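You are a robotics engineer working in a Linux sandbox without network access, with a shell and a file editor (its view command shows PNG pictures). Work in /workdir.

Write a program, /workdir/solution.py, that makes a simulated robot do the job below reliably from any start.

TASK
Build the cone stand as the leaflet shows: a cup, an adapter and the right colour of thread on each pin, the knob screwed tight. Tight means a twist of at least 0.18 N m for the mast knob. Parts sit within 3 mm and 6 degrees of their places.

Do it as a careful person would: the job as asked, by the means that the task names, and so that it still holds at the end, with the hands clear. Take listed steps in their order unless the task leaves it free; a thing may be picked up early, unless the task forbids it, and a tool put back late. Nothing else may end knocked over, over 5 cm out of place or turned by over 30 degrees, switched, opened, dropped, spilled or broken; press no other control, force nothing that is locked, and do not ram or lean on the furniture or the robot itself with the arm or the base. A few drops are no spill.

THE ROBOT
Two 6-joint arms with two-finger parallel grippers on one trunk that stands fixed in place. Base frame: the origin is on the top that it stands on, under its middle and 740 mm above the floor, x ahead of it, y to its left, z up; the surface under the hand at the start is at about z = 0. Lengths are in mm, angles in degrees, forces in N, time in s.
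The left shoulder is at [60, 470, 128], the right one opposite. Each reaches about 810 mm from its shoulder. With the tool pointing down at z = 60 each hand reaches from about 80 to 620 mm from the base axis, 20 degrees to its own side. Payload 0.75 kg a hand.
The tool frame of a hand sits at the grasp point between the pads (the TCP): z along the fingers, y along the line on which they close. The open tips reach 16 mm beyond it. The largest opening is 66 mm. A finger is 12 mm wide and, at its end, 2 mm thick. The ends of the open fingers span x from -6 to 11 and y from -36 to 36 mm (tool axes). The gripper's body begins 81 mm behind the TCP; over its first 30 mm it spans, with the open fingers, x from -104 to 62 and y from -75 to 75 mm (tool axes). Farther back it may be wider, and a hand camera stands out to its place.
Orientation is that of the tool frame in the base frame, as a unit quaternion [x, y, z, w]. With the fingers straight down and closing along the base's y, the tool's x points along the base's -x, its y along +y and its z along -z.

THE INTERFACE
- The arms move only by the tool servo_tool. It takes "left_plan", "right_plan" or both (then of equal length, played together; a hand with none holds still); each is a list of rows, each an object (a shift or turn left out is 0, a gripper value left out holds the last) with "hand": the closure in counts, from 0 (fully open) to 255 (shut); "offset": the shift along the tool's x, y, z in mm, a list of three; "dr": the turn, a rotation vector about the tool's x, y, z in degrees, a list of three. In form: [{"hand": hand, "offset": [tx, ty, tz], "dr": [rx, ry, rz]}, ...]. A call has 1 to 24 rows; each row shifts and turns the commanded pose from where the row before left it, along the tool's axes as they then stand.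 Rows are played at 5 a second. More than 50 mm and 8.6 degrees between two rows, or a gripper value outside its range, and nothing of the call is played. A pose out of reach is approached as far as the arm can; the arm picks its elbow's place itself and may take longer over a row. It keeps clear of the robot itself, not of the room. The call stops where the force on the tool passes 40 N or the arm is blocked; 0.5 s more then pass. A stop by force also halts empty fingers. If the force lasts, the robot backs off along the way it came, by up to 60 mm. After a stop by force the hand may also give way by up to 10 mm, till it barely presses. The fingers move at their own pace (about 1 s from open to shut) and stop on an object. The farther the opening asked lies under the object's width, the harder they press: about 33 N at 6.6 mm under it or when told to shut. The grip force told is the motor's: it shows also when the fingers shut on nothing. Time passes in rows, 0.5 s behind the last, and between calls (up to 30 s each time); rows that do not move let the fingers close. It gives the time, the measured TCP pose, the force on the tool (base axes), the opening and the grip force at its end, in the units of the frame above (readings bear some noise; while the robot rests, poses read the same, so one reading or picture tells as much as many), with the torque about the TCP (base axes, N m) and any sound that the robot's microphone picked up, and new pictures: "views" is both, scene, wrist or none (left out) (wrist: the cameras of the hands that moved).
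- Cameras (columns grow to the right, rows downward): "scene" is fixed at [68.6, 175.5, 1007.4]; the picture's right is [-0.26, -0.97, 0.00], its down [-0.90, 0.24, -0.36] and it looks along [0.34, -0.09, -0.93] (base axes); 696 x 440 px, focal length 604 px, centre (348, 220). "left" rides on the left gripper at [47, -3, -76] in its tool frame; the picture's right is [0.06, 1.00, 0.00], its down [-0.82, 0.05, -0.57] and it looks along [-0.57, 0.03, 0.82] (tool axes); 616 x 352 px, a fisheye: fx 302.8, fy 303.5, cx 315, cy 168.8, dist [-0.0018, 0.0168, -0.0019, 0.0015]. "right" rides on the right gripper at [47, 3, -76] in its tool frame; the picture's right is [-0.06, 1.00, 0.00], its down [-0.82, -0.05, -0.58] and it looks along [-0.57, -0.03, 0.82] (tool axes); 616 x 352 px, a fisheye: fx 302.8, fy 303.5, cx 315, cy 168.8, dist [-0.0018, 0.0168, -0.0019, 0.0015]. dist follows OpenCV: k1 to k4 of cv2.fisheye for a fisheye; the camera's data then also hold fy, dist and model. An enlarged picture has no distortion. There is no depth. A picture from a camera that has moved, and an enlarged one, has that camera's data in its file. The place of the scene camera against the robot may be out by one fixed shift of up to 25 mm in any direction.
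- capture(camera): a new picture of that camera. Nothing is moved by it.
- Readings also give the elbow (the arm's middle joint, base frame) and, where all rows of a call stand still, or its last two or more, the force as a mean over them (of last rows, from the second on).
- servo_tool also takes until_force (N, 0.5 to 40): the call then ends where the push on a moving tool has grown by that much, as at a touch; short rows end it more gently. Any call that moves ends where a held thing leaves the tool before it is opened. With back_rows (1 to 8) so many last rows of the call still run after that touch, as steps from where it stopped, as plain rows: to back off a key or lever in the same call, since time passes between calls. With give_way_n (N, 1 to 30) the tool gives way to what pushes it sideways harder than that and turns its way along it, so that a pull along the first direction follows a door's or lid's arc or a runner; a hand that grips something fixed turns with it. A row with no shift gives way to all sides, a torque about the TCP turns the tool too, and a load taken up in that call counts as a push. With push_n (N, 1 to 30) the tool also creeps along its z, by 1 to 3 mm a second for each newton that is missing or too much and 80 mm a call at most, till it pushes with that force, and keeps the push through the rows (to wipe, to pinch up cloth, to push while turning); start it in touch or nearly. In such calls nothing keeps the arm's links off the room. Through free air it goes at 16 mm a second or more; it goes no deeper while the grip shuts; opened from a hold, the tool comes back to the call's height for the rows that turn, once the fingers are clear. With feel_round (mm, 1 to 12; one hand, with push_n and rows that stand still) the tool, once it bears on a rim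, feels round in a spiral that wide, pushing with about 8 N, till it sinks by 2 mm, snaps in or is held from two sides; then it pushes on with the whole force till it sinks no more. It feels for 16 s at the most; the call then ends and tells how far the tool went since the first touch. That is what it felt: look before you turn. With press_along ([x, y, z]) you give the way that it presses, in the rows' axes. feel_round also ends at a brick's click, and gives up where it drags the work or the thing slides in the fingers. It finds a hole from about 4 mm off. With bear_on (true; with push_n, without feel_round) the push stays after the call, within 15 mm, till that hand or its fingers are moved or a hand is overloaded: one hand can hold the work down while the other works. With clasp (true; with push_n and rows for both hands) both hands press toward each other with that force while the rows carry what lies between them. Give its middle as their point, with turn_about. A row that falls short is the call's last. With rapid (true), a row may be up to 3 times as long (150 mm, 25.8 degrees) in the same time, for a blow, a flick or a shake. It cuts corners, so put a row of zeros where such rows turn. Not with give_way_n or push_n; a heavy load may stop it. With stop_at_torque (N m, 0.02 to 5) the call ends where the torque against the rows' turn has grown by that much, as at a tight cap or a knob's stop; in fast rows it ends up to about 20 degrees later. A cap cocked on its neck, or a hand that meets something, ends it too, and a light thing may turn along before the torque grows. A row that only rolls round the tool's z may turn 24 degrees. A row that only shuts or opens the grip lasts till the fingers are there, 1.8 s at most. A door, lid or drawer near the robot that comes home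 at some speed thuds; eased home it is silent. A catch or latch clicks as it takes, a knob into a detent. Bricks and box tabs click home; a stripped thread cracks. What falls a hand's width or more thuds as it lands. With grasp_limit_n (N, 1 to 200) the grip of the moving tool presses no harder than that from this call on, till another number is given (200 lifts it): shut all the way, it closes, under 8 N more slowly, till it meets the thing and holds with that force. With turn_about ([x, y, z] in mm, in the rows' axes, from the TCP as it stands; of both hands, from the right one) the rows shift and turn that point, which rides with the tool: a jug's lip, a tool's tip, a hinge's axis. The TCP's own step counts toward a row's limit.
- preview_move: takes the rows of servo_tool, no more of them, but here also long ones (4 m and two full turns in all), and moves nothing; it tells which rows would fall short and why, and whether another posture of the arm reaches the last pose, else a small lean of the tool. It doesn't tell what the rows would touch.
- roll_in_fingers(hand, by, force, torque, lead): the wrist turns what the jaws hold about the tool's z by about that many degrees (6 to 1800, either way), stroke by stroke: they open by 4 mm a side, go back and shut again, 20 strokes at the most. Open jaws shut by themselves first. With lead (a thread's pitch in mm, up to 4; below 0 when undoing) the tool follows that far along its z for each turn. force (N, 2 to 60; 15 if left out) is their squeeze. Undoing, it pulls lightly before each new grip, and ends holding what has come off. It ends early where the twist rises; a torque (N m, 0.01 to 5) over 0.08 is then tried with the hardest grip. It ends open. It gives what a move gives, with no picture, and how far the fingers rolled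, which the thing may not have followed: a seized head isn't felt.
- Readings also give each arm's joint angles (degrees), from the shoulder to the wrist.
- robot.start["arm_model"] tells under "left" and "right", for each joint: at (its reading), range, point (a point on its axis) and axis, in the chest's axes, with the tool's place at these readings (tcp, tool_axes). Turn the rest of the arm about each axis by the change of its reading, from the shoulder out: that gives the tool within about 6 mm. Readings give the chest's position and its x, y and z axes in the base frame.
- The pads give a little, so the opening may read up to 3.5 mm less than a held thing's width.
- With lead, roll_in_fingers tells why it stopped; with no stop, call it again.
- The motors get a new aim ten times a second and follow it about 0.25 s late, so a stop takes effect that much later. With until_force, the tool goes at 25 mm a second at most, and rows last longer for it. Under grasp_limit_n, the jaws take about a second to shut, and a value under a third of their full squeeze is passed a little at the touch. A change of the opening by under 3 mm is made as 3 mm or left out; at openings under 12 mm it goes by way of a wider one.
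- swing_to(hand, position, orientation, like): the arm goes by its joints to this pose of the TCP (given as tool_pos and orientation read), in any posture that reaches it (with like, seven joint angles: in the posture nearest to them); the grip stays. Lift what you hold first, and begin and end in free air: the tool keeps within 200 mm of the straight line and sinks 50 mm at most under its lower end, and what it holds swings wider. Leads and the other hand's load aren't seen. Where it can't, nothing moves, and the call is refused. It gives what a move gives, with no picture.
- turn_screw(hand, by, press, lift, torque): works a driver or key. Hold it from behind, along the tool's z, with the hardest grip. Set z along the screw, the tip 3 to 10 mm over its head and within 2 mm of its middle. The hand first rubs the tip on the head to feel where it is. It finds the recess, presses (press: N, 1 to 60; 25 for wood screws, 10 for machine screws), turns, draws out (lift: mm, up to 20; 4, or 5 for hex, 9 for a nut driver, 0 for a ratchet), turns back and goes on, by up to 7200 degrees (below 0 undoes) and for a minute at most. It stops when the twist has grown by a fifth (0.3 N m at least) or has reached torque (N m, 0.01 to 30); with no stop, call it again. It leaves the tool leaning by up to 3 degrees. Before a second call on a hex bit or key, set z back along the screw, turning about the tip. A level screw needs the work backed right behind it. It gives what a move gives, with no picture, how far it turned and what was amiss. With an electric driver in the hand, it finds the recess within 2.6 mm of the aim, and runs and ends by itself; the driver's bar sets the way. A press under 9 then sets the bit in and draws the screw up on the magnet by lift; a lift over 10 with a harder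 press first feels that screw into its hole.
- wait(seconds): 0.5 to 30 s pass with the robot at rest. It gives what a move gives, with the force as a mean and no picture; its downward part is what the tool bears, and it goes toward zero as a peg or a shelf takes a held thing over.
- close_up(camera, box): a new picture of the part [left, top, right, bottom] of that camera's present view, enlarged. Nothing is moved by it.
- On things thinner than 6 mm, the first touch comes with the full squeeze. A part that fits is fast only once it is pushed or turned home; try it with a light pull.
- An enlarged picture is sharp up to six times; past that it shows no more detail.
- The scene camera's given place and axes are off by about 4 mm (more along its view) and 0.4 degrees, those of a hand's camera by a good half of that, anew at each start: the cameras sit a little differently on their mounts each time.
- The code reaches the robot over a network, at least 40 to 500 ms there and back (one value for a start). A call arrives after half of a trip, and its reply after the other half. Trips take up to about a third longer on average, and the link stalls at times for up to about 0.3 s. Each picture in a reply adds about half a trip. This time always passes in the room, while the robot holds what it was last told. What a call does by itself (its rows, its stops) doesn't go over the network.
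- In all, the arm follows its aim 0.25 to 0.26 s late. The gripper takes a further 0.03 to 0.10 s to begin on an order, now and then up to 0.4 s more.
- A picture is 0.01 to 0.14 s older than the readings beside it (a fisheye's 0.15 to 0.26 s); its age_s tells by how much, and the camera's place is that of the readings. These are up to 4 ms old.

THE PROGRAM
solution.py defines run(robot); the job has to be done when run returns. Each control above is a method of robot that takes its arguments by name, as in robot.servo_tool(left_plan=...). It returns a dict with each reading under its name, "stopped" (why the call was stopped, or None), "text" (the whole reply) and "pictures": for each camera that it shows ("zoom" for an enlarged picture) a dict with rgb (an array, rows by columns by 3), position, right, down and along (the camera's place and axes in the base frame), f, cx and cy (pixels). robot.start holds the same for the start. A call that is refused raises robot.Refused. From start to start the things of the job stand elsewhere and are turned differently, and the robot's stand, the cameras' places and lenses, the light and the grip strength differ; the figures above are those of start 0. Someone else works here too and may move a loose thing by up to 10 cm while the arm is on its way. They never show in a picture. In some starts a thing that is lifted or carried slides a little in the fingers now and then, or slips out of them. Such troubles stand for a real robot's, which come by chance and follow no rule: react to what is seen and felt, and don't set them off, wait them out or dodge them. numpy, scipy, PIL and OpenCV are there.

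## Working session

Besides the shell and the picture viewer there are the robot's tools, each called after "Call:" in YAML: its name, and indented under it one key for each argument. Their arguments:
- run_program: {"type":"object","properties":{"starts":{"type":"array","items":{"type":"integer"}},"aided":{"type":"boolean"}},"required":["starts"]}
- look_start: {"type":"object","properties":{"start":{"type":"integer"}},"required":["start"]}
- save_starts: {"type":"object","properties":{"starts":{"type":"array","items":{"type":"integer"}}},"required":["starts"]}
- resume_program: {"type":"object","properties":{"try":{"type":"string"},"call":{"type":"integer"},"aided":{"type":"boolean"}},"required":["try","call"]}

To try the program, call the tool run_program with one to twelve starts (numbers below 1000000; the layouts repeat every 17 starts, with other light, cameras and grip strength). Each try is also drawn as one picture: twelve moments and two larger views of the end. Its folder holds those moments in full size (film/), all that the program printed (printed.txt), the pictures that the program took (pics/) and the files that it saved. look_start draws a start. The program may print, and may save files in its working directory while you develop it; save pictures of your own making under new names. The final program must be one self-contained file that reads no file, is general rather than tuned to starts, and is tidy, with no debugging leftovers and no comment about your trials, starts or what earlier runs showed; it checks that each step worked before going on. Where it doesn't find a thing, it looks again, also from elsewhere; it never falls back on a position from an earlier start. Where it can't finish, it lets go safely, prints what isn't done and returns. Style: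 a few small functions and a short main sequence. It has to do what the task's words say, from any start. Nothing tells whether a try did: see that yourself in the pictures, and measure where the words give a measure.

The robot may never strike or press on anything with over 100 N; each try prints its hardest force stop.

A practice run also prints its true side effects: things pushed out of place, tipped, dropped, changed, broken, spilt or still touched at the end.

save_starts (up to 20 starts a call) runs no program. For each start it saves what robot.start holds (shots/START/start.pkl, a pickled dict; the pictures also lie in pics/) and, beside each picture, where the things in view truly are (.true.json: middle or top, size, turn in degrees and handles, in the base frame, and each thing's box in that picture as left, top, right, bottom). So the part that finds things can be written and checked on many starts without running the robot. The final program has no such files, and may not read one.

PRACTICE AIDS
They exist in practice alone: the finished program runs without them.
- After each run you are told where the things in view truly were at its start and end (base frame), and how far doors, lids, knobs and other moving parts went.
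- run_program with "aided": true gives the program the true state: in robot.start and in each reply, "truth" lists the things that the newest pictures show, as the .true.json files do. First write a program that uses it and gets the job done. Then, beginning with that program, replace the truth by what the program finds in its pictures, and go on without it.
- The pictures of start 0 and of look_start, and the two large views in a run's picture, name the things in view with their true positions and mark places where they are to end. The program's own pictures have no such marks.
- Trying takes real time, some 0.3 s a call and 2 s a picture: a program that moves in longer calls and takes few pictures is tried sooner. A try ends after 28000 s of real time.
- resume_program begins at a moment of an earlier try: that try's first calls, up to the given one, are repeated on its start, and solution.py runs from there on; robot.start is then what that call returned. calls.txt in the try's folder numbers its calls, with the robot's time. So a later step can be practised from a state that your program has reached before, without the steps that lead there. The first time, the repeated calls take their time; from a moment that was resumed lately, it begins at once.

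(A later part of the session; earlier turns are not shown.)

```bash
cd /workdir; cat src/g_work.py
```

```text
# ---------------------------------------------------------------- handling

HOVER = 18  # how high a load waits over what it is to meet


def strain(q):
    """How awkward a posture is."""
    elbow, roll, bend, spin = np.degrees(q[2:])
    return (roll / 60) ** 2 + (spin / 110) ** 2 + max(0, 4 - elbow / 10) ** 2 + max(0, 3 - bend / 10) ** 2


class Plan:
    """The best way for an arm to carry a thing to one of some places; its cost is over 100 if there is none."""

    def __init__(self, table, arm, thing, places, tilts, rise):
        self.table, self.arm, self.thing, self.kind, self.cost = table, arm, thing, thing.shape, np.inf
        for short, tilt in itertools.product((0, 3, 6), tilts):
            grasp, cost = self.kind.grasp(tilt, short), 10 * short + abs(tilt) / 10
            if cost < self.cost:
                taking, start = self.stance([thing.pose], grasp, self.kind.width + 20, 30)
                if cost + taking < self.cost:
                    giving, end = self.stance(places, grasp, self.kind.width + 8, rise)
                    if cost + taking + giving < self.cost:
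                        self.cost, self.grasp, self.start, self.end = cost + taking + giving, grasp, start, end

    def stance(self, places, grasp, width, rise):
        """The cost of the best way to have the hand round the thing at one of the places, and the thing's pose for it."""
        options, best = [], (np.inf, None)
        for place in (place @ turn(Z, yaw) for place in places for yaw in self.kind.twins):
            tool = place @ grasp
            if tool[2, 2] < -0.42 and abs(tool[2, 1]) < 0.55:
                postures = [self.arm.joints(goal) for goal in (tool, tool @ shift(-25 * Z), shift(rise * Z) @ tool)]
                if all(q is not None for q in postures):
                    options.append((max(map(strain, postures)) + 20 * abs(tool[2, 1]), place, tool))
        for cost, place, tool in sorted(options, key=lambda option: option[0]):
            if cost < best[0]:
                cost += self.table.crowding([tool, tool @ BACK_OFF], min(66, width), ignore=self.thing)
                best = min(best, (cost, place), key=lambda option: option[0])
        return best


def backed_off(arm, tool):
    """The pose behind this one, as far back as the arm reaches."""
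    poses = [tool @ shift(-back * Z) for back in range(60, 0, -5)]
    return next((goal for goal in poses if arm.joints(shift(3 * Z) @ goal) is not None), tool)


def sight(table, arm, thing, spread):
    """Measures a thing in a close picture."""
    return locate(thing, [View(arm, thing.middle, thing.shape.radius + 15)], table.things, spread)


def pick(table, plan):
    """Takes the thing, after a close look at it."""
    arm, thing, kind = plan.arm, plan.thing, plan.kind
    note('plan', kind=kind.name, side=arm.side, cost=plan.cost, grasp=plan.grasp, start=plan.start, end=plan.end)
    thing.pose = plan.start
    table.travel(arm, backed_off(arm, thing.pose @ plan.grasp))
    arm.open(66)
    table.astray.append(thing)
    if sight(table, arm, thing, (4, 4, 1.5, 2, 2, 2)) < 0.55:
        raise Trouble(f'the {kind.name} is not where it was')
    arm.open(kind.width + 20)
    tool = thing.pose @ plan.grasp
    arm.slide(tool @ shift(-25 * Z), tool @ shift(-3 * Z), pace=15)
    arm.settle(tool, 1.0)
    arm.shut(kind.force)
    note('shut', miss=gap(tool, arm.tool()), width=arm.width, force=arm.reply[arm.side + '_finger_force'])
    if not -6 < arm.width - kind.width < 5:
        raise Trouble(f'the fingers did not get the {kind.name}')
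    table.forget(table.astray.pop())
    arm.load, arm.held, arm.origin = thing, inv(arm.tool()) @ thing.pose, thing.pose
    arm.held[1, 3] -= apply(arm.held, Z * kind.height)[1]
    arm.rise(70 if table.floor(thing.middle)[2] > MAT_TOP else 30)


def gauge(arm):
    """Measures how the load sits in the fingers, and tells whether it was seen there."""
    load, kind, fits = arm.load, arm.load.shape, []
    view = View(arm, apply(arm.tool() @ arm.held, Z * min(kind.middle[2], 20)), min(kind.radius, 50) + 10)
    for spread in (2, 0.7, 2, 1.5, 5, 1.5), (5, 1, 5, 2, 12, 2):
        if not fits or fits[0][0] < 0.6:
            load.pose = view.tool @ arm.held
            fits.append((locate(load, [view], [], spread, view.tool @ shift(Z * kind.depth)), load.pose))
    score, load.pose = max(fits, key=lambda fit: fit[0])
    arm.held = inv(view.tool) @ load.pose if score > 0.4 else arm.held
    return score > 0.4


def holding(arm, place, height=0.0):
    """The tool's pose that holds the load so high over the place."""
    return place @ shift(Z * height) @ inv(arm.held)


def release(arm):
    """Lets go and backs off."""
    thing, arm.load = arm.load, None
    thing.pose = arm.tool() @ arm.held
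    arm.open(thing.shape.width + 8)
    arm.slide(backed_off(arm, arm.tool()), pace=15)
    arm.open(66)
    return thing


def set_down(table, arm, place):
    table.travel(arm, shift(30 * Z) @ holding(arm, place))
    gauge(arm)
    arm.slide(shift(5 * Z) @ holding(arm, place), pace=12)
    arm.slide(shift(-1 * Z) @ holding(arm, place), pace=3, free=False)
    table.astray.append(arm.load)
    if sight(table, arm, release(arm), (2, 2, 3, 3, 3, 2)) < 0.5:
        raise Trouble('a part did not stay where it was put')
    table.loose.insert(0, table.astray.pop())


def restage(table, thing):
    """Stands the thing up where both arms reach it or, failing that, lays it so that it can be stood up."""
    kind, spots = thing.shape, table.free_spots(thing)
    standing, arms = thing.pose[2, 2] > 0.7, (table.left, table.right)
    places = [shift(spot) for spot in spots]
    plans = [Plan(table, arm, thing, places, kind.tilts if standing else (35, 45, 55, -35, -45, -55), 30) for arm in arms]
    if min(plan.cost for plan in plans) > 100 and not standing:
        for arm in arms:
            places = [kind.resting(turn(Z, heading(arm.chain.points[1] - spot) + yaw) @ kind.lying, spot) for spot in spots for yaw in (-65, 65)]
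            plans.append(Plan(table, arm, thing, places, [way * tilt for tilt in (70, 90, 110, 125, 140) for way in (1, -1)], 30))
    plan = min(plans, key=lambda plan: plan.cost)
    if plan.cost > 100:
        raise Trouble(f'the {kind.name} lies where no hand can take it')
    pick(table, plan)
    set_down(table, plan.arm, plan.end)


def fetch(table, kind, place, rise):
    """Gets a part into the left hand, so held that it can go to the place; gives that place as the hand needs it turned."""
    for _ in range(4):
        thing = table.find(kind)
        plan = Plan(table, table.left, thing, [place], kind.tilts, rise)
        if plan.cost < 100:
            pick(table, plan)
            return plan.end
        restage(table, thing)
    raise Trouble(f'the {kind.name} cannot be brought within reach')


def free_hands(table):
    """Puts a load back where it was taken from, and gets the hands away from the parts."""
    for arm in sorted((table.left, table.right), key=lambda arm: arm.load is None):
        arm.call('wait', seconds=1)
        arm.aim = None
        if arm.load and arm.width < 5:
            arm.load.pose = arm.tool() @ arm.held
            table.astray.append(arm.load)
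            arm.load = None
        if arm.load:
            arm.rise(70)
            set_down(table, arm, arm.origin)
        elif arm.width < 60:
            arm.open(arm.width + 10)
            arm.slide(backed_off(arm, arm.tool()), free=False)
            arm.open(66)
```

```bash
cd /workdir; cat src/a_geom.py src/b_arm.py
```

```text
"""Builds the cone stand: cups, adapters, thread cones, mast, guide bar and knob, in the leaflet's order.

Lengths are in mm, poses are 4x4 matrices in the base frame, angles are in degrees unless they are joint angles.
"""
import colorsys
import contextlib
import functools
import itertools

import cv2
import numpy as np
from scipy.spatial import ConvexHull
from scipy.spatial.transform import Rotation

X, Y, Z = np.eye(3)
inv = np.linalg.inv
norm = np.linalg.norm


class Trouble(Exception):
    """A step did not work out."""


# ---------------------------------------------------------------- poses

def pose(at=(0, 0, 0), axes=np.eye(3)):
    result = np.eye(4)
    result[:3, :3], result[:3, 3] = axes, at
    return result


def shift(*offset):
    return pose(np.ravel(offset))


def turn(axis, degrees):
    return pose(axes=cv2.Rodrigues(np.asarray(axis, float) * np.radians(degrees))[0])


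def apply(frame, points):
    return np.asarray(points, float) @ frame[:3, :3].T + frame[:3, 3]


def nudged(frame, step):
    """The frame shifted by step[:3] and turned about its own origin by the rotation vector step[3:]."""
    return pose(frame[:3, 3] + step[:3], turn(step[3:], 1)[:3, :3] @ frame[:3, :3])


def gap(start, end):
    """The step that nudges start to end."""
    rotation = Rotation.from_matrix(end[:3, :3] @ start[:3, :3].T)
    return np.r_[end[:3, 3] - start[:3, 3], rotation.as_rotvec(degrees=True)]


def unit(vectors):
    return vectors / (norm(vectors, axis=-1, keepdims=True) + 1e-12)


def heading(vector):
    return np.degrees(np.arctan2(vector[1], vector[0]))


def angle_about(axis, start, end):
    return np.arctan2(np.linalg.det([axis, start, end]), start @ end - (start @ axis) * (end @ axis))


def hand_down(yaw, tilt=0.0):
    """Fingers down and the camera looking toward yaw; tilt swings the fingers that way too."""
    return turn(Z, yaw) @ turn(Y, 180 - tilt)


# ---------------------------------------------------------------- arms

WRIST_LEVER, ROLL_LIMIT = 195, 162


class Chain:
    """Kinematics of one arm, in the terms of its own readings."""
    JOINTS = [0, 1, 3, 4, 5, 6]

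    def __init__(self, start, side):
        model = start['arm_model'][side]
        chest = pose(start['chest position'], np.transpose(start['chest axes']))
        self.at = np.radians(model['at'])[self.JOINTS]
        self.low, self.high = np.radians(model['range'])[self.JOINTS].T
        self.points = apply(chest, model['point'])[self.JOINTS]
        self.axes = unit(np.array(model['axis'])[self.JOINTS] @ chest[:3, :3].T)
        self.tool = chest @ pose(model['tcp'], Rotation.from_matrix(np.transpose(model['tool_axes'])).as_matrix())

    def forward(self, q):
        """The tool's pose, and the joints' places and axes."""
        frame, points, axes = np.eye(4), [], []
        for point, axis, angle in zip(self.points, self.axes, q - self.at):
            points.append(apply(frame, point))
            axes.append(frame[:3, :3] @ axis)
            rotation = cv2.Rodrigues(axis * angle)[0]
            frame = frame @ pose(point - rotation @ point, rotation)
        return frame @ self.tool, np.array(points), np.array(axes)

    def inverse(self, goal):
        """Joint angles with the elbow up and the wrist bent down, or None out of reach."""
        a, shoulder = self.axes, self.points[1]
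        upper, fore = self.points[2] - shoulder, self.points[4] - self.points[2]
        motion = goal @ inv(self.tool)
        wrist = apply(motion, self.points[4]) - shoulder
        cosine = (wrist @ wrist - upper @ upper - fore @ fore) / (2 * norm(upper) * norm(fore))
        if abs(cosine) > 1:
            return None
        d, bend = np.zeros(6), angle_about(a[2], upper, fore)
        spin = lambda j: cv2.Rodrigues(a[j] * d[j])[0]
        d[0] = angle_about(a[0], upper + fore, wrist)
        d[2] = np.sign(bend) * np.arccos(cosine) - bend
        d[1] = angle_about(a[1], upper + spin(2) @ fore, spin(0).T @ wrist)
        rest = (spin(0) @ spin(1) @ spin(2)).T @ motion[:3, :3]
        bend = angle_about(a[4], a[3], a[5])
        d[4] = np.sign(bend) * np.arccos(np.clip(a[3] @ rest @ a[5], -1, 1)) - bend
        d[3] = angle_about(a[3], spin(4) @ a[5], rest @ a[5])
        d[5] = angle_about(a[5], a[4], (spin(3) @ spin(4)).T @ rest @ a[4])
        return (self.at + d + np.pi) % (2 * np.pi) - np.pi

    def load(self, q):
        """The weight's torque on each joint, roughly, in N m."""
        tool, points, axes = self.forward(q)
        knots = np.array([points[1], points[2], points[4], tool[:3, 3]])
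        weights = np.array([[1, 1, 1], [1, 1, 1], [0, 1, 1], [0, 0, 1], [0, 0, 1], [0, 0, 0]]) * [0.0128, 0.0128, 0.0088]
        levers = weights @ (knots[1:] + knots[:-1]) / 2 - weights.sum(1)[:, None] * points
        return (np.cross(Z, levers) * axes).sum(1)


class Arm:
    """Moves one arm to true poses, allowing for its calibration, its sag and its joints' friction."""

    def __init__(self, robot, side, reply):
        self.robot, self.side, self.chain = robot, side, Chain(robot.start, side)
        self.errors = np.zeros(18)  # the stand's place, the joints' zeros, the camera's place
        self.reply = reply  # the robot's last reply, shared by the arms
        self.nominal_mount = inv(self.read_pose()) @ camera_pose(robot.start['pictures'][side])
        self.aim = None  # the commanded joint angles, while they are known
        self.load = self.held = self.origin = None  # the thing in the fingers, its pose in the tool frame, and where it lay
        # Each joint rests behind its aim by: a constant + a share of its load + friction against its last motion.
        self.lag = np.array([[0, 0, .27], [0, -.125, .62], [0, -.135, .55], [0, -.3, .2], [0, -.3, .2], [0, 0, .35]])
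        self.lag_cov = np.array([np.diag([.01, share ** 2, .01]) for share in (0, .03, .03, .3, .3, 0)])

    def read_pose(self):
        reply, side = self.reply, self.side
        return pose(reply[side + '_tool_pos'], Rotation.from_quat(reply[side + '_orientation']).as_matrix())

    @property
    def q(self):
        return self.chain.inverse(self.read_pose())

    @property
    def width(self):
        return self.reply[self.side + '_grip_width']

    @property
    def stand(self):
        foot = shift(self.chain.points[1])
        return nudged(foot, self.errors[:6]) @ inv(foot)

    @property
    def mount(self):
        return nudged(self.nominal_mount, self.errors[12:])

    def tool(self, q=None):
        """Where the tool truly is at these readings."""
        return self.stand @ self.chain.forward((self.q if q is None else q) + np.radians(self.errors[6:12]))[0]

    def body(self):
        """The hand and its load, as things."""
        tool = self.tool()
        load = [Thing(self.load.shape, tool @ self.held)] if self.load else []
        return [Thing(PALM, tool), Thing(fingers(round(self.width)), tool)] + load

    def joints(self, goal):
        """The readings at which the tool truly is at the goal, or None if that is beyond a comfortable reach."""
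        q = self.chain.inverse(inv(self.stand) @ goal)
        if q is None:
            return None
        q -= np.radians(self.errors[6:12])
        low = np.maximum(self.chain.low + 0.06, np.radians([-180, -180, 19, -180, 12, -180]))
        return q if (q > low).all() and (q < self.chain.high - 0.06).all() else None

    def call(self, control, **arguments):
        reply = getattr(self.robot, control)(**arguments)
        self.reply.clear()
        self.reply.update(reply)
        if self.reply['stopped'] or control != 'servo_tool' and control != 'wait':
            self.aim = None
        return self.reply

    def servo(self, rows, **options):
        return self.call('servo_tool', **{self.side + '_plan': rows}, **options)

    def aim_for(self, q, ways=np.zeros(6)):
        """The joint angles to command for the arm to get to q, with its joints moving these ways."""
        return q + np.radians((self.lag * np.c_[np.ones(6), self.chain.load(q), ways]).sum(1))

    def take_aim(self):
        """Makes the command known, if it isn't, by giving the one that holds the arm where it is."""
        if self.aim is None:
            aim = self.aim_for(self.q)
            goal = self.chain.forward(aim)[0]
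            self.call('swing_to', hand=self.side, position=goal[:3, 3].tolist(), like=self.reply[self.side + '_joint angles'],
                      orientation=Rotation.from_matrix(goal[:3, :3]).as_quat().tolist())
            self.aim = aim

    def play(self, aims):
        """Sends the aims as rows."""
        poses, self.aim = [self.chain.forward(aim)[0] for aim in (self.aim, *aims)], aims[-1]
        steps = [gap(np.eye(4), inv(start) @ end) for start, end in zip(poses, poses[1:])]
        for first in range(0, len(steps), 24):
            if self.servo([dict(offset=step[:3].tolist(), dr=step[3:].tolist()) for step in steps[first:first + 24]])['stopped']:
                raise Trouble('a move was stopped: ' + self.reply['stopped'])

    def follow(self, path, free=True, joints=True):
        """Runs the joints along a path, one point a row, then eases off the friction so that the arm stays put."""
        self.take_aim()
        start, ways, aims = self.q, np.zeros(6), []
        last = start.copy()
        for q in path:
            moving = abs(q - last) > np.radians(0.03)
            ways[moving], last[moving] = np.sign(q - last)[moving], q[moving]
            aims.append(self.aim_for(q, ways))
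        self.play(np.where(joints, aims + aims[-1:] * 2 + [self.aim_for(path[-1])], self.aim))
        if free:
            self.learn_lag(path[-1], ways, abs(self.q - start) > np.radians(0.5))

    def learn_lag(self, wanted, ways, moved):
        missing = np.degrees(wanted - self.q)
        for j, terms in enumerate(np.c_[np.ones(6), self.chain.load(wanted), ways]):
            if moved[j] and abs(missing[j]) < 1:
                cov = self.lag_cov[j] + np.diag([4e-4, 0, 1e-4])
                gain = cov @ terms / (terms @ cov @ terms + 0.02)
                self.lag[j] += gain * missing[j]
                self.lag_cov[j] = cov - np.outer(gain, terms @ cov)

    def route(self, *stations):
        """Rows of joint positions along straight lines in the joints."""
        path = []
        for start, end in zip(stations, stations[1:]):
            fine = [self.chain.forward(q)[0] for q in np.linspace(start, end, 9)]
            rows = 8 * max(max(norm(step[:3]) / 36, norm(step[3:]) / 6.5) for step in map(gap, fine, fine[1:]))
            path += [start + (end - start) * share for share in ramp(rows)]
        return path

    def slide(self, *goals, pace=20, free=True):
        """Goes through the goals along straight lines, by at most pace mm a row."""
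        path = []
        for start, goal in zip((self.tool(), *goals), goals):
            step = gap(start, goal)
            path += [self.joints(nudged(start, step * share)) for share in ramp(max(norm(step[:3]) / pace, norm(step[3:]) / 4))]
        if any(q is None for q in path):
            raise Trouble('a pose is out of reach')
        self.follow(path, free)

    def settle(self, goal, within=0.5):
        """Goes to the goal again and again, till the tool rests that near to it sideways."""
        for _ in range(8):
            miss = gap(self.tool(), goal)
            if norm(miss[:2]) < within and abs(miss[2]) < 2 and norm(miss[3:]) < 0.5:
                break
            self.slide(goal, pace=10)

    def steps_to(self, point, target):
        """The turns of the shoulder and of the wrist that bring a point of the tool frame to the target."""
        (_, points, axes), here, steps = self.chain.forward(self.q), apply(self.tool(), point), np.zeros(6)
        steps[[1, 3, 4]] = np.linalg.solve(np.cross(axes, here - points)[[1, 3, 4]].T, target - here)
        return steps

    def trim(self, point, target, within):
        """Bends the wrist, which moves finest, till the shoulder alone will bring the point that near to the target."""
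        extra = np.zeros(6)
        for _ in range(12):
            steps = self.steps_to(point, target) * (0, 0, 0, 1, 1, 0)
            if norm(steps) * WRIST_LEVER < within:
                break
            steps *= abs(steps) * WRIST_LEVER > within * 0.6
            extra *= extra * steps > 0
            self.follow([self.q + steps + extra], joints=steps != 0)
            extra += 0.7 * self.steps_to(point, target) * (self.steps_to(point, target) * steps > 0)

    def dip(self, point, target):
        """Lowers the point to the target's height by the shoulder alone, so that no other joint's friction sways it."""
        start, steps = self.q, self.steps_to(point, target) * (0, 1, 0, 0, 0, 0)
        self.follow([start + steps * share for share in ramp(np.degrees(steps[1]) / 0.25)], free=False, joints=steps != 0)

    def roll(self, angle, pace, sink=0.0, **options):
        """Rolls the wrist toward a joint angle for one call, by at most pace a row; tells whether it was stopped."""
        self.take_aim()
        way = np.clip(np.degrees(self.aim[5]) - angle, -24 * pace, 24 * pace)
        rows = int(abs(way) / pace - 1e-6) + 1
        self.aim = None if sink else self.aim - np.radians([0, 0, 0, 0, 0, way])
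        return self.servo([dict(dr=[0, 0, way / rows], offset=[0, 0, sink / rows])] * rows, **options)['stopped']

    def rise(self, height):
        """Goes straight up, as far as it reaches."""
        goals = [shift(Z * up) @ self.tool() for up in np.arange(height, 0, -5)]
        for goal in [goal for goal in goals if self.joints(goal) is not None][:1]:
            self.slide(goal, pace=12, free=False)

    def open(self, width):
        self.servo([dict(hand=int(255 * max(0, 1 - width / 66))), {}])

    def shut(self, force):
        self.servo([dict(hand=255), {}, {}], grasp_limit_n=force)


def ramp(rows):
    """Shares of a move, at most 1/rows apart, that start and end gently."""
    steps = np.r_[0.5, np.ones(max(0, int(np.ceil(rows - 1.3)))), 0.55, 0.25] if rows > 0.4 else np.ones(1)
    return np.cumsum(steps) / steps.sum()


def camera_pose(picture):
    axes = np.transpose([picture['right'], picture['down'], picture['along']])
    return pose(picture['position'], Rotation.from_matrix(axes).as_matrix())
```

```bash
cd /workdir; cat src/d_parts.py src/f_cell.py; cat src/z_dev.py; cat dev/build.sh dev/res.sh dev/ed.py
```

```text
# ---------------------------------------------------------------- the kit

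# Tints: mixes of red, green and blue in which a piece is brighter than what lies round it. ANY is brighter or darker.
LIGHT, ANY, YELLOW, TEAL, ORANGE = np.array([[.33, .34, .33], [0, 0, 0], [.7, .3, -1], [-1, .6, .4], [.8, -.6, -.2]])
PINS = (-114, -52, 52, 114)  # pins 1 to 4 along the base's x; its numbered strip lies toward -y
MAT_TOP, PLATE_TOP, SOCKET_TOP, PIN_TOP, CUP_FLOOR, SHOULDER, STUD_TOP, BAR_TOP = 8, 13, 43, 68, 3, 170, 188, 9
UPRIGHT, ON_ITS_SIDE = np.eye(4), turn(Y, 90)


class Kind(Shape):
    """A part of the kit, with how it shows from above, how it can rest and how it is held."""
    width, play, hues, twins = 0, 0.7, None, range(0, 360, 15)  # twins: the turns about its own z that leave it the same

    def __init__(self, name, solids, outlines, tint, footprint, rests=(UPRIGHT,), yaws=(0,), **holding):
        super().__init__(solids, outlines)
        self.name, self.tint, self.footprint, self.lying = name, np.array(tint), footprint, rests[-1]
        self.rests = [turn(Z, yaw) @ rest for rest in rests for yaw in (yaws if rest is not UPRIGHT or not self.round else [0])]
        self.__dict__.update(holding)

    @property
    def round(self):
        return self.footprint[0] == self.footprint[1]

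    def resting(self, turned, place):
        """Its pose when it is turned like this and rests on the point."""
        middle = apply(turned, self.middle)
        return shift(place - np.r_[middle[:2], apply(turned, self.skin)[:, 2].min()]) @ turned

    def grasp(self, tilt, short=0):
        """The tool's pose on it, with the point at its grip height lying depth beyond the TCP."""
        return shift(Z * self.height) @ hand_down(0, tilt) @ shift(-Z * (self.depth + short))


def base_kind():
    ball = lathe(*[(np.cos(a), np.sin(a)) for a in np.radians(np.arange(-80, 81, 20))], sides=12) * 4.4
    plate = (block((-145.6, 145.6), (-35.6, 35.6), (4.4, 8.6))[:, None] + ball).reshape(-1, 3)
    solids = [block((-147.5, 147.5), (-37.5, 37.5), (0, 12.6)), block((-12.5, 12.5), (-12.5, 12.5), (12, 42.6))]
    outlines = [(plate, -LIGHT, 7, 6), (patch((-140.1, 140.1), (-38, -28.9), PLATE_TOP), (.7, .3, 0), 4.5),
                (patch((-6.45, 6.45), (-6.45, 6.45), 42.7), -LIGHT, 2)]
    pins = [lathe((3, 12), (3, PIN_TOP), x=x, sides=8) for x in PINS]
    return Kind('base', solids + pins, outlines, -LIGHT, (300, 80), yaws=(0, 180))


def mat_kind():
    border = patch((-312, 312), (-152.1, 152.1), 7.8)
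    return Kind('mat', [block((-318, 318), (-158, 158), (0, MAT_TOP))], [(border, -YELLOW, 10)], (-.7, 0, 1), (630, 310))


def cup_kind():
    outlines = [(disc(25.5, 11.2, sides=48), LIGHT, 9), (disc(23.2, 11.2, sides=24), -LIGHT, 9), (disc(25.4, 0.1, sides=36), ANY, 9),
                (disc(3.4, 3.2, sides=16), -LIGHT, 9)]
    wall = [apply(turn(Z, yaw), block((23, 25), (-7, 7), (0, 11))) for yaw in range(0, 360, 36)]
    return Kind('cup', wall + [lathe((25, 0), (25, CUP_FLOOR), sides=12)], outlines, LIGHT, (51, 51),
                height=6, depth=12, width=51, force=10, tilts=(0, 10, 18))


def adapter_kind():
    body = lathe((10.95, 0.3), (10.95, 12), (7.8, 35.7))
    return Kind('adapter', [body], [(body, ORANGE, 2.5), (disc(3.4, 36.2, sides=16), (-.8, -.2, 0), 9)], ORANGE, (22, 22),
                (UPRIGHT, ON_ITS_SIDE), range(0, 360, 45), height=10, depth=9, width=22, force=15, tilts=(0, 10, 20), hues=(12, 35))


def cone_kind(colour, tint, hues):
    thread = lathe((20, 7), (16.05, 59.3), (10.5, 63))
    solids = [thread, lathe((20.5, 0), (20.5, 4)), lathe((9.5, 60), (9.5, 67.4), sides=12)]
    return Kind(colour + ' cone', solids, [(thread, tint, 3.5), (disc(7.2, 67.6, sides=16), -LIGHT, 9)], tint, (40, 40),
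                (UPRIGHT, turn(Y, 95)), range(0, 360, 45), height=40, depth=10, width=35, force=15, tilts=(0, 10, 20, 30), hues=hues)


def mast_kind():
    pieces = [block((-5.75, 5.75), (-5.75, 5.75), (0.1, 169.75)), block((-3.75, 3.75), (-3.75, 3.75), (169.75, 176.75)),
              lathe((2.9, 176.75), (2.9, 186.4), (2.05, STUD_TOP), sides=16)]
    outlines = [(piece, ANY, spacing) for piece, spacing in zip(pieces, (3.5, 1.5, 1.5))]
    return Kind('mast', pieces, outlines, (-.5, 0, 1.5), (176, 12),
                (ON_ITS_SIDE,), (0, 180), height=52, depth=8, width=12, force=30, play=0.3, tilts=(60,), twins=range(0, 360, 90))


def bar_kind():
    plank = np.vstack([block((-124.5, 124.5), (-10.9, 10.9), (0, 8.8)), block((-129, 129), (-7.5, 7.5), (0, 8.8))])
    outlines = [(plank, TEAL, 6), (patch((-4.55, 4.55), (-4.55, 4.55), 8.8), -LIGHT, 1.5)]
    return Kind('bar', [plank], outlines + [(disc(4.5, BAR_TOP, x=x, sides=16), -TEAL, 9) for x in PINS], TEAL, (258, 22),
                height=4.5, depth=8, width=22, force=30, play=0.35, tilts=(0, 10, 20), twins=(0, 180), hues=(155, 203))


def knob_kind():
    pieces = [lathe((13.05, 5), (13.05, 15), (12.2, 16), sides=48), lathe((7.8, 0), (7.8, 5), sides=24)]
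    return Kind('knob', pieces, [(piece, -LIGHT, 2.5) for piece in pieces], -LIGHT, (26, 26),
                (UPRIGHT, ON_ITS_SIDE), range(0, 360, 45), height=10, depth=10, width=26, force=20, play=0.3, tilts=(0,))


BASE, MAT, CUP, ADAPTER, MAST, BAR, KNOB = (
    make() for make in (base_kind, mat_kind, cup_kind, adapter_kind, mast_kind, bar_kind, knob_kind))
CONES = [cone_kind('red', (.9, -.9, 0), (-30, 15)), cone_kind('yellow', (.3, .6, -.9), (35, 70)),
         cone_kind('green', (-.7, 1, -.3), (75, 155)), cone_kind('blue', (-.7, -.2, .9), (203, 260))]
# What to keep clear of: the leaflet and the bins, in the mat's frame, and the camera's post, in the base frame.
FURNITURE = Shape([np.vstack([block((-213, 213), (170, 330), [0]), block((-213, 213), (262, 285), [290])]),
                   block((-520, -334), (-210, 165), (0, 75))])
# The wooden rests under the mast and the bar, in their frames.
RESTS = {MAST: Shape([block((6, 16), (-20, 20), (z - 6, z + 6)) for z in (24, 159)]),
         BAR: Shape([block((x - 6, x + 6), (-20, 20), (-10, 0)) for x in (-72, 72)])}
SOCKET = Shape([block((-12.5, 12.5), (-12.5, 12.5), (12, 42.6))], [(patch((-6.45, 6.45), (-6.45, 6.45), 42.7), -LIGHT, 1.5)])
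POST = Shape([lathe((60, 0), (45, 60), sides=8), lathe((35, 0), (35, 700), sides=8)])

# ---------------------------------------------------------------- the table

ARM_DOUBT = np.r_[25, 10, 4, .5, .5, 1, [2.5] * 6, [2.5] * 3, [.3] * 3]
# Looks for each arm's calibration: the point from the base's middle, the hand's yaw and tilt, the camera's distance.
TOURS = dict(left=[(0, 170, -10, -15, 320), (0, 0, 0, -10, 300), (0, 80, -130, -10, 240), (0, 50, 20, 20, 260), (-40, 50, 135, -5, 260),
                   (-80, -90, -120, -5, 290), (0, -60, -90, 0, 210), (50, 190, 60, 0, 270)],
             right=[(0, -150, 20, 15, 280), (-90, -200, 110, 0, 300), (-70, -280, 160, -10, 280), (40, -260, 50, -5, 330),
                    (-40, -320, -40, 0, 300), (140, -300, 40, 10, 300)])
BACK_OFF = shift(-60 * Z)


class Table:
    """What is known of the things on the table, and the arms' ways among them."""

    def __init__(self, robot):
        reply = dict(robot.start)
        self.left, self.right = Arm(robot, 'left', reply), Arm(robot, 'right', reply)
        self.fixtures, self.loose, self.fitted = [Thing(POST, np.eye(4))], [], []
        self.base = self.mat = None
        self.working, self.astray = self.right, []  # the arm that is over the table, and things that are not where they were

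    @property
    def things(self):
        return self.fixtures + self.loose + self.fitted

    def other(self, arm):
        return self.left if arm is self.right else self.right

    def floor(self, place):
        """The point of the base's plate, the mat or the table under a place."""
        over = lambda thing, z: thing.distance(np.r_[place[:2], z][None]) < 0
        return np.r_[place[:2], MAT_TOP if self.mat is None else MAT_TOP * over(self.mat, 4) + PLATE_TOP * over(self.base, 14)]

    def room(self, place, ignore=None, most=60):
        """How far the nearest thing is from the space just over a place."""
        column = self.floor(place) + np.outer((5, 15, 30), Z)
        others = [thing for thing in self.things if thing not in (ignore, self.mat, self.base)]
        return min(thing.distance(column, most) for thing in others)

    def crowding(self, tools, width, load=None, ignore=None, room=8, beside=()):
        """Grows as the hand and its load come near to things at these poses; over 100 they touch."""
        small = fingers(round(width)).skin if load is None else np.vstack([fingers(round(width)).skin, load])
        cost, things = 0, [thing for thing in (*self.things, *beside) if thing is not ignore]
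        for points, spare, wanted in (small, 0, room), (PALM.skin, 4, 20):
            points = np.vstack([apply(tool, points) for tool in tools])
            gaps = np.array([points[:, 2].min()] + [thing.distance(points) for thing in things]) - spare
            cost += (10 * np.maximum(0, 1 - gaps / wanted) ** 2 + 100 * (gaps < 0.5)).sum()
        return cost

    def travel(self, arm, goal):
        """Swings an arm to the goal over whatever lies between, with the other arm out of the way."""
        if arm is not self.working:
            self.park(self.working)
            self.working = arm
        start, end = arm.q, arm.joints(goal)
        if end is None:
            raise Trouble('a pose is out of reach')
        load = apply(arm.held, arm.load.shape.skin) if arm.load else None
        best = np.inf, None
        for lift in (0, 4, 8, 13, 19, 26):
            raised = [q - np.radians([0, lift, 0, 0, 0, 0]) for q in (start, end)]
            path = arm.route(start, *raised, end) if lift else arm.route(start, end)
            tools = [arm.tool(q) for q in path] + [arm.tool((q + after) / 2) for q, after in zip(path, path[1:])]
            cost = self.crowding(tools, arm.width, load, room=20, beside=self.other(arm).body()) + lift / 8
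            if cost < best[0]:
                best = cost, path
            if best[0] < (lift + 4) / 8:
                break
        arm.follow(best[1])

    def park(self, arm):
        side = np.sign(arm.chain.points[1, 1])
        self.travel(arm, shift(240, 420 * side, 250) @ hand_down(-20 * side))

    def look(self, arm, point, yaw, tilt=0, distance=300, radius=None):
        """A view of the point, a wide one unless told otherwise, from as near to that stance as the arm can go."""
        for homeward, swing in itertools.product(range(0, 300, 25), (0, -15, 15)):
            goal = hand_down(yaw + swing, tilt)
            goal[:3, 3] = point - apply(goal, arm.mount[:3, 3] + distance * np.array([-0.4, 0, 0.917]))
            goal[:3, 3] += homeward * unit((arm.chain.points[1] - goal[:3, 3]) * (1, 1, 0))
            if arm.joints(goal) is not None and self.crowding([goal], 66, room=25, beside=self.other(arm).body()) < 3:
                break
        self.travel(arm, goal)
        if arm.width < 60:
            arm.open(66)
        return View(arm, point, radius or distance)

    def detect(self, kind, views, count=1, spread=(10, 10, 3, 5, 5, 10), needed=0.55):
        """Things of a kind that the views show, the clearest first."""
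        found, height = [], dict(mat=MAT_TOP, base=20, mast=28, bar=26).get(kind.name, MAT_TOP + 2 + kind.middle[2] * 0.7)
        spots = (spot for spot in blobs(kind, views, self.fixtures[:2], height) if self.room(spot[0]) > min(10, kind.width / 3))
        for place, yaw in itertools.islice(spots, count + 4):
            point = self.floor(place) + Z * dict(mat=-MAT_TOP, mast=10, bar=10).get(kind.name, 0)
            near = [view for view in views if view.shows(np.r_[place, height][None], self.fixtures[:2])[0]]
            near = sorted(near, key=lambda view: norm(view.camera[:3, 3] - point))[:4]
            guesses = [Thing(kind, kind.resting(turn(Z, yaw) @ rest, point + slid * turn(Z, yaw)[:3, 0]))
                       for rest in kind.rests for slid in ((-10, 0, 10) if kind in RESTS else (0,))]
            score, best = max(((locate(guess, near, self.things, spread, tries=1), guess) for guess in guesses), key=lambda fit: fit[0])
            if kind.width and 0.3 < score < 0.65:
                score = locate(best, near, self.things, (6, 6, 5, 10, 10, 10))
            note('detect', kind=kind.name, place=place, score=score, middle=best.middle, z=best.pose[:3, 2])
            if score > needed and (not kind.width or coloured(best, near, self.things)):
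                found.append((score, best))
            clear = []
            for score, thing in sorted(found, key=lambda fit: -fit[0]):
                if all(norm(thing.middle - other.middle) > 15 for _, other in clear):
                    clear.append((score, thing))
            found = clear[:count]
            if len(found) == count and found[-1][0] > (0.65 if kind.round else 0.8):
                break
        return [thing for _, thing in found]

    def adjust(self, views, reaches):
        """Fits the errors of the views' arm to the base's and mat's edges; for the left arm, their places too."""
        arm, marks = views[0].arm, [mark for mark in (self.base, self.mat) if mark]
        starts, doubt = [mark.pose for mark in marks], 1 if arm is self.left else 1e-4

        def assign(state):
            arm.errors = state[:18]
            for mark, start, (x, y, yaw) in zip(marks, starts, state[18:].reshape(-1, 3)):
                mark.pose = nudged(start, np.array([x, y, 0, 0, 0, yaw]))
        spread = np.r_[ARM_DOUBT, np.tile([40, 40, 8], len(marks)) * doubt]
        return agreement(solve(list(itertools.product(views, marks)), self.things, assign, spread, reaches,
                               np.r_[arm.errors, np.zeros(3 * len(marks))]))

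    def sight_base(self, arm):
        """Finds the base with an arm that is not calibrated yet, and gives that view."""
        side = np.sign(arm.chain.points[1, 1])
        for x, y, yaw in (370, 110, 65), (370, 20, 75), (370, 200, 85), (300, 110, 45), (420, 110, 90):
            view = self.look(arm, np.array([x, y, MAT_TOP]), -yaw * side, 7 - 8 * side, 355 - 25 * side)
            known, self.fixtures = self.fixtures, self.fixtures[:1]
            bases = self.detect(BASE, [view], spread=(30, 30, 20, 5, 5, 10), needed=0.72)
            self.fixtures = known
            for base in bases:
                self.base = self.base or Thing(BASE, shift(self.floor(base.pose[:, 3])) @ turn(Z, heading(base.pose[:, 0])))
                arm.errors[:6] = gap(arm.stand @ shift(arm.chain.points[1]), self.base.pose @ inv(base.pose) @ shift(arm.chain.points[1]))
                return view
        raise Trouble('the base is not to be seen')

    def calibrate(self, arm):
        """Learns where the arm's tool truly is from a tour of looks at the base and the mat; gives the views."""
        views = [self.sight_base(arm)]
        self.adjust(views, (8, 6, 4))
        for x, y, *stance in TOURS[arm.side]:
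            views.append(self.look(arm, self.base.pose[:3, 3] + (x, y, 0), *stance))
            score = self.adjust(views, (24, 12, 6, 3))
            if self.mat is None and len(views) > 2:
                self.find_mat(views)
        note('calibrated', side=arm.side, score=score, errors=arm.errors, base=self.base.pose)
        if score < 0.55 or self.mat is None:
            raise Trouble(f'the {arm.side} arm could not be calibrated')
        return views

    def find_mat(self, views):
        for self.mat in self.detect(MAT, views, spread=(30, 30, .01, .01, .01, 5)):
            self.mat.pose = shift(*self.mat.pose[:2, 3], 0) @ turn(Z, heading(self.mat.pose[:, 0]) % 180 - 180)
            self.fixtures += [Thing(FURNITURE, self.mat.pose), self.mat, self.base]

    def survey(self):
        """Calibrates both arms and notes where the parts lie."""
        views = self.calibrate(self.left) + self.calibrate(self.right)
        for kind, count in [(BAR, 1), (MAST, 1), (CUP, 4), *((cone, 1) for cone in CONES), (ADAPTER, 4), (KNOB, 1)] * 2:
            missing = count - sum(thing.shape is kind for thing in self.loose)
            self.loose += self.detect(kind, views, missing) if missing else []
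        self.fixtures += [Thing(RESTS[thing.shape], thing.pose) for thing in self.loose if thing.shape in RESTS]
        for th in self.loose: note('found', kind=th.shape.name, middle=th.middle, z=th.pose[:3, 2])

    def nearer_arm(self, point):
        return min(self.left, self.right, key=lambda arm: norm(arm.chain.points[1] - point) - 120 * (arm is self.left))

    def part(self, kind):
        return next((thing for thing in self.fitted if thing.shape is kind), None)

    def search(self, kind, point):
        """Looks from several sides round a point for one more thing of the kind, and tells whether there is one."""
        arm, views = self.nearer_arm(point), []
        for yaw in -35, 45, -100, 110:
            views.append(self.look(arm, self.floor(point), heading(point - arm.chain.points[1]) + yaw))
            for thing in self.detect(kind, views) if len(views) > 1 else ():
                note('refound', kind=kind.name, middle=thing.middle, z=thing.pose[:3, 2])
                self.loose.insert(0, thing)
                return True
        return False

    def scour(self, kind):
        """Looks all over the table for one more thing of the kind."""
        for y, x in itertools.product((0, 180, 360, -180, -360), (-150, 0, 130)):
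            point = self.floor(self.base.pose[:3, 3] + (x, y, 0))
            arm = self.nearer_arm(point)
            for thing in self.detect(kind, [self.look(arm, point, heading(point - arm.chain.points[1]))]):
                if self.search(kind, thing.middle):
                    return

    def find(self, kind):
        """A loose thing of the kind."""
        if not any(thing.shape is kind for thing in self.loose):
            self.scour(kind)
        for thing in self.loose:
            if thing.shape is kind:
                return thing
        raise Trouble(f'no {kind.name} is to be seen')

    def forget(self, thing):
        for things in self.loose, self.fitted:
            things[:] = [other for other in things if other is not thing]

    def free_spots(self, thing, count=3):
        """Flat, free points that both arms reach well."""
        spots = [self.floor(place) for place in itertools.product(range(170, 340, 20), range(-160, 170, 20))]
        ring = lathe((28, 0), sides=8)
        spots = [spot for spot in spots if all(self.floor(spot + step)[2] == spot[2] <= MAT_TOP for step in ring)]
        spots.sort(key=lambda spot: max(norm(arm.chain.points[1] - spot) for arm in (self.left, self.right)) - 5 * self.room(spot, thing))
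        chosen = []
        for spot in spots:
            if all(norm(spot - other) > 45 for other in chosen):
                chosen.append(spot)
        return chosen[:count]

def note(tag, /, **k):
    np.set_printoptions(precision=2, suppress=True, linewidth=200)
    f = lambda v: ('%.2f' % v if isinstance(v, float) else str(np.r_[v[:3, 3], gap(np.eye(4), v)[3:]]) if np.shape(v) == (4, 4) else str(np.array(v)) if isinstance(v, (list, tuple)) else str(v))
    line = ' '.join([str(getattr(DEV.get('rec'), 'n', '')), tag] + ['%s=%s' % (a, f(b)) for a, b in k.items()])
    if DEV.get('rec'):
        DEV['rec'].note(tag, **k)
        open('log.txt', 'a').write(line + '\n')
    else:
        print(line)
DEV = {}

def note_fit(thing, start, views, things, spread, pivot, score, tries):
    if DEV.get('rec'):
        name = lambda t: getattr(t.shape, 'name', None)
        DEV['rec'].note('fit', kind=name(thing), start=start, end=thing.pose, views=[v.n for v in views], spread=spread, pivot=pivot, score=score,
                        things=[(name(t), t.pose) for t in things if name(t) and t is not thing], why=__import__('sys')._getframe(2).f_code.co_name)
        open('log.txt', 'a').write('%d   fit %s %s score=%.2f tries=%d moved=%s\n' % (DEV['rec'].n, __import__('sys')._getframe(2).f_code.co_name, name(thing), score, tries, gap(inv(pivot) @ start, inv(pivot) @ thing.pose)))

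def snap(T):
    import pickle
    if DEV.get('rec'):
        nm = lambda t: t.shape.name if hasattr(t.shape, 'name') else 'post' if t.shape is POST else 'furniture' if t.shape is FURNITURE else 'rest ' + [k.name for k in RESTS if RESTS[k] is t.shape][0]
        arm = lambda a: dict(errors=a.errors, lag=a.lag, lag_cov=a.lag_cov, aim=a.aim, reply={k: v for k, v in a.reply.items() if k != 'pictures'}, held=a.held, load=a.load and nm(a.load))
        pickle.dump(dict(left=arm(T.left), right=arm(T.right), working=T.working.side, **{k: [(nm(t), t.pose) for t in getattr(T, k)] for k in ('fixtures', 'loose', 'fitted')}),
                    open(DEV.get('dir', '.') + '/snap_%d.pkl' % DEV['rec'].n, 'wb'))
        note('snap', fitted=len(T.fitted))

def resumed(robot, run, n):
    import pickle
    from rec import read
    L = read(f'/workdir/runs/{run}/rec.pkl')
    robot.start = ([k['start'] for name, k, r in L if name == 'note:start'] + [L[0][2]])[0]
    S, T = pickle.load(open(f'/workdir/runs/{run}/snap_{n}.pkl', 'rb')), Table(robot)
    K = {k.name: k for k in [BASE, MAT, CUP, ADAPTER, MAST, BAR, KNOB] + CONES} | {'post': POST, 'furniture': FURNITURE} | {'rest ' + k.name: v for k, v in RESTS.items()}
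    for k in 'fixtures', 'loose', 'fitted':
        setattr(T, k, [Thing(K[a], p) for a, p in S[k]])
    T.mat, T.base, T.working = T.fixtures[2], T.fixtures[3], getattr(T, S['working'])
    for a in T.left, T.right:
        r = S[a.side].pop('reply'); a.__dict__.update(S[a.side]); a.side == S['working'] and a.reply.update(r); a.aim = a.aim if a.aim is None or a.aim.shape == (6,) else a.chain.inverse(a.aim); a.load = a.load and Thing(K[a.load], np.eye(4))
        if DEV.get('rec'): note('calibrated', side=a.side, errors=a.errors, base=T.base.pose)
    if DEV.get('rec'): DEV['rec'].note('start', start=robot.start); DEV['rec'].n = n
    return T

def dev_start(robot):
    import sys; sys.path.insert(0, '/workdir/dev')
    from rec import Rec
    DEV['rec'] = Rec(robot)
    return DEV['rec']
#!/bin/bash
# build.sh [test file]: solution.py = sources + optional dev main
cd /workdir; cat src/*.py > dev/sol.py
if [ -n "$1" ]; then (cat dev/sol.py; echo "import sys; sys.path.insert(0,'/workdir/dev'); from rec import Rec; np.set_printoptions(precision=2,suppress=True,linewidth=170)"; cat $1) > solution.py; else cp dev/sol.py solution.py; fi
python3 -m py_compile solution.py
#!/bin/bash
# res.sh RUN CALL [STOP]
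(echo "RUN,CALL,STOP='$1',$2,${3:-99}"; cat /workdir/dev/xr.py) > /tmp/xr.py; /workdir/dev/build.sh /tmp/xr.py
def sub(path,*pairs):
    path='/workdir/src/'+path; s=open(path).read()
    for a,b in pairs:
        assert s.count(a)==1,(path,a,s.count(a))
        s=s.replace(a,b)
    open(path,'w').write(s)
def cut(path,start,end,new):
    path='/workdir/src/'+path; s=open(path).read(); i=s.index(start); j=s.index(end,i) if end else len(s)
    open(path,'w').write(s[:i]+new+s[j:])
```

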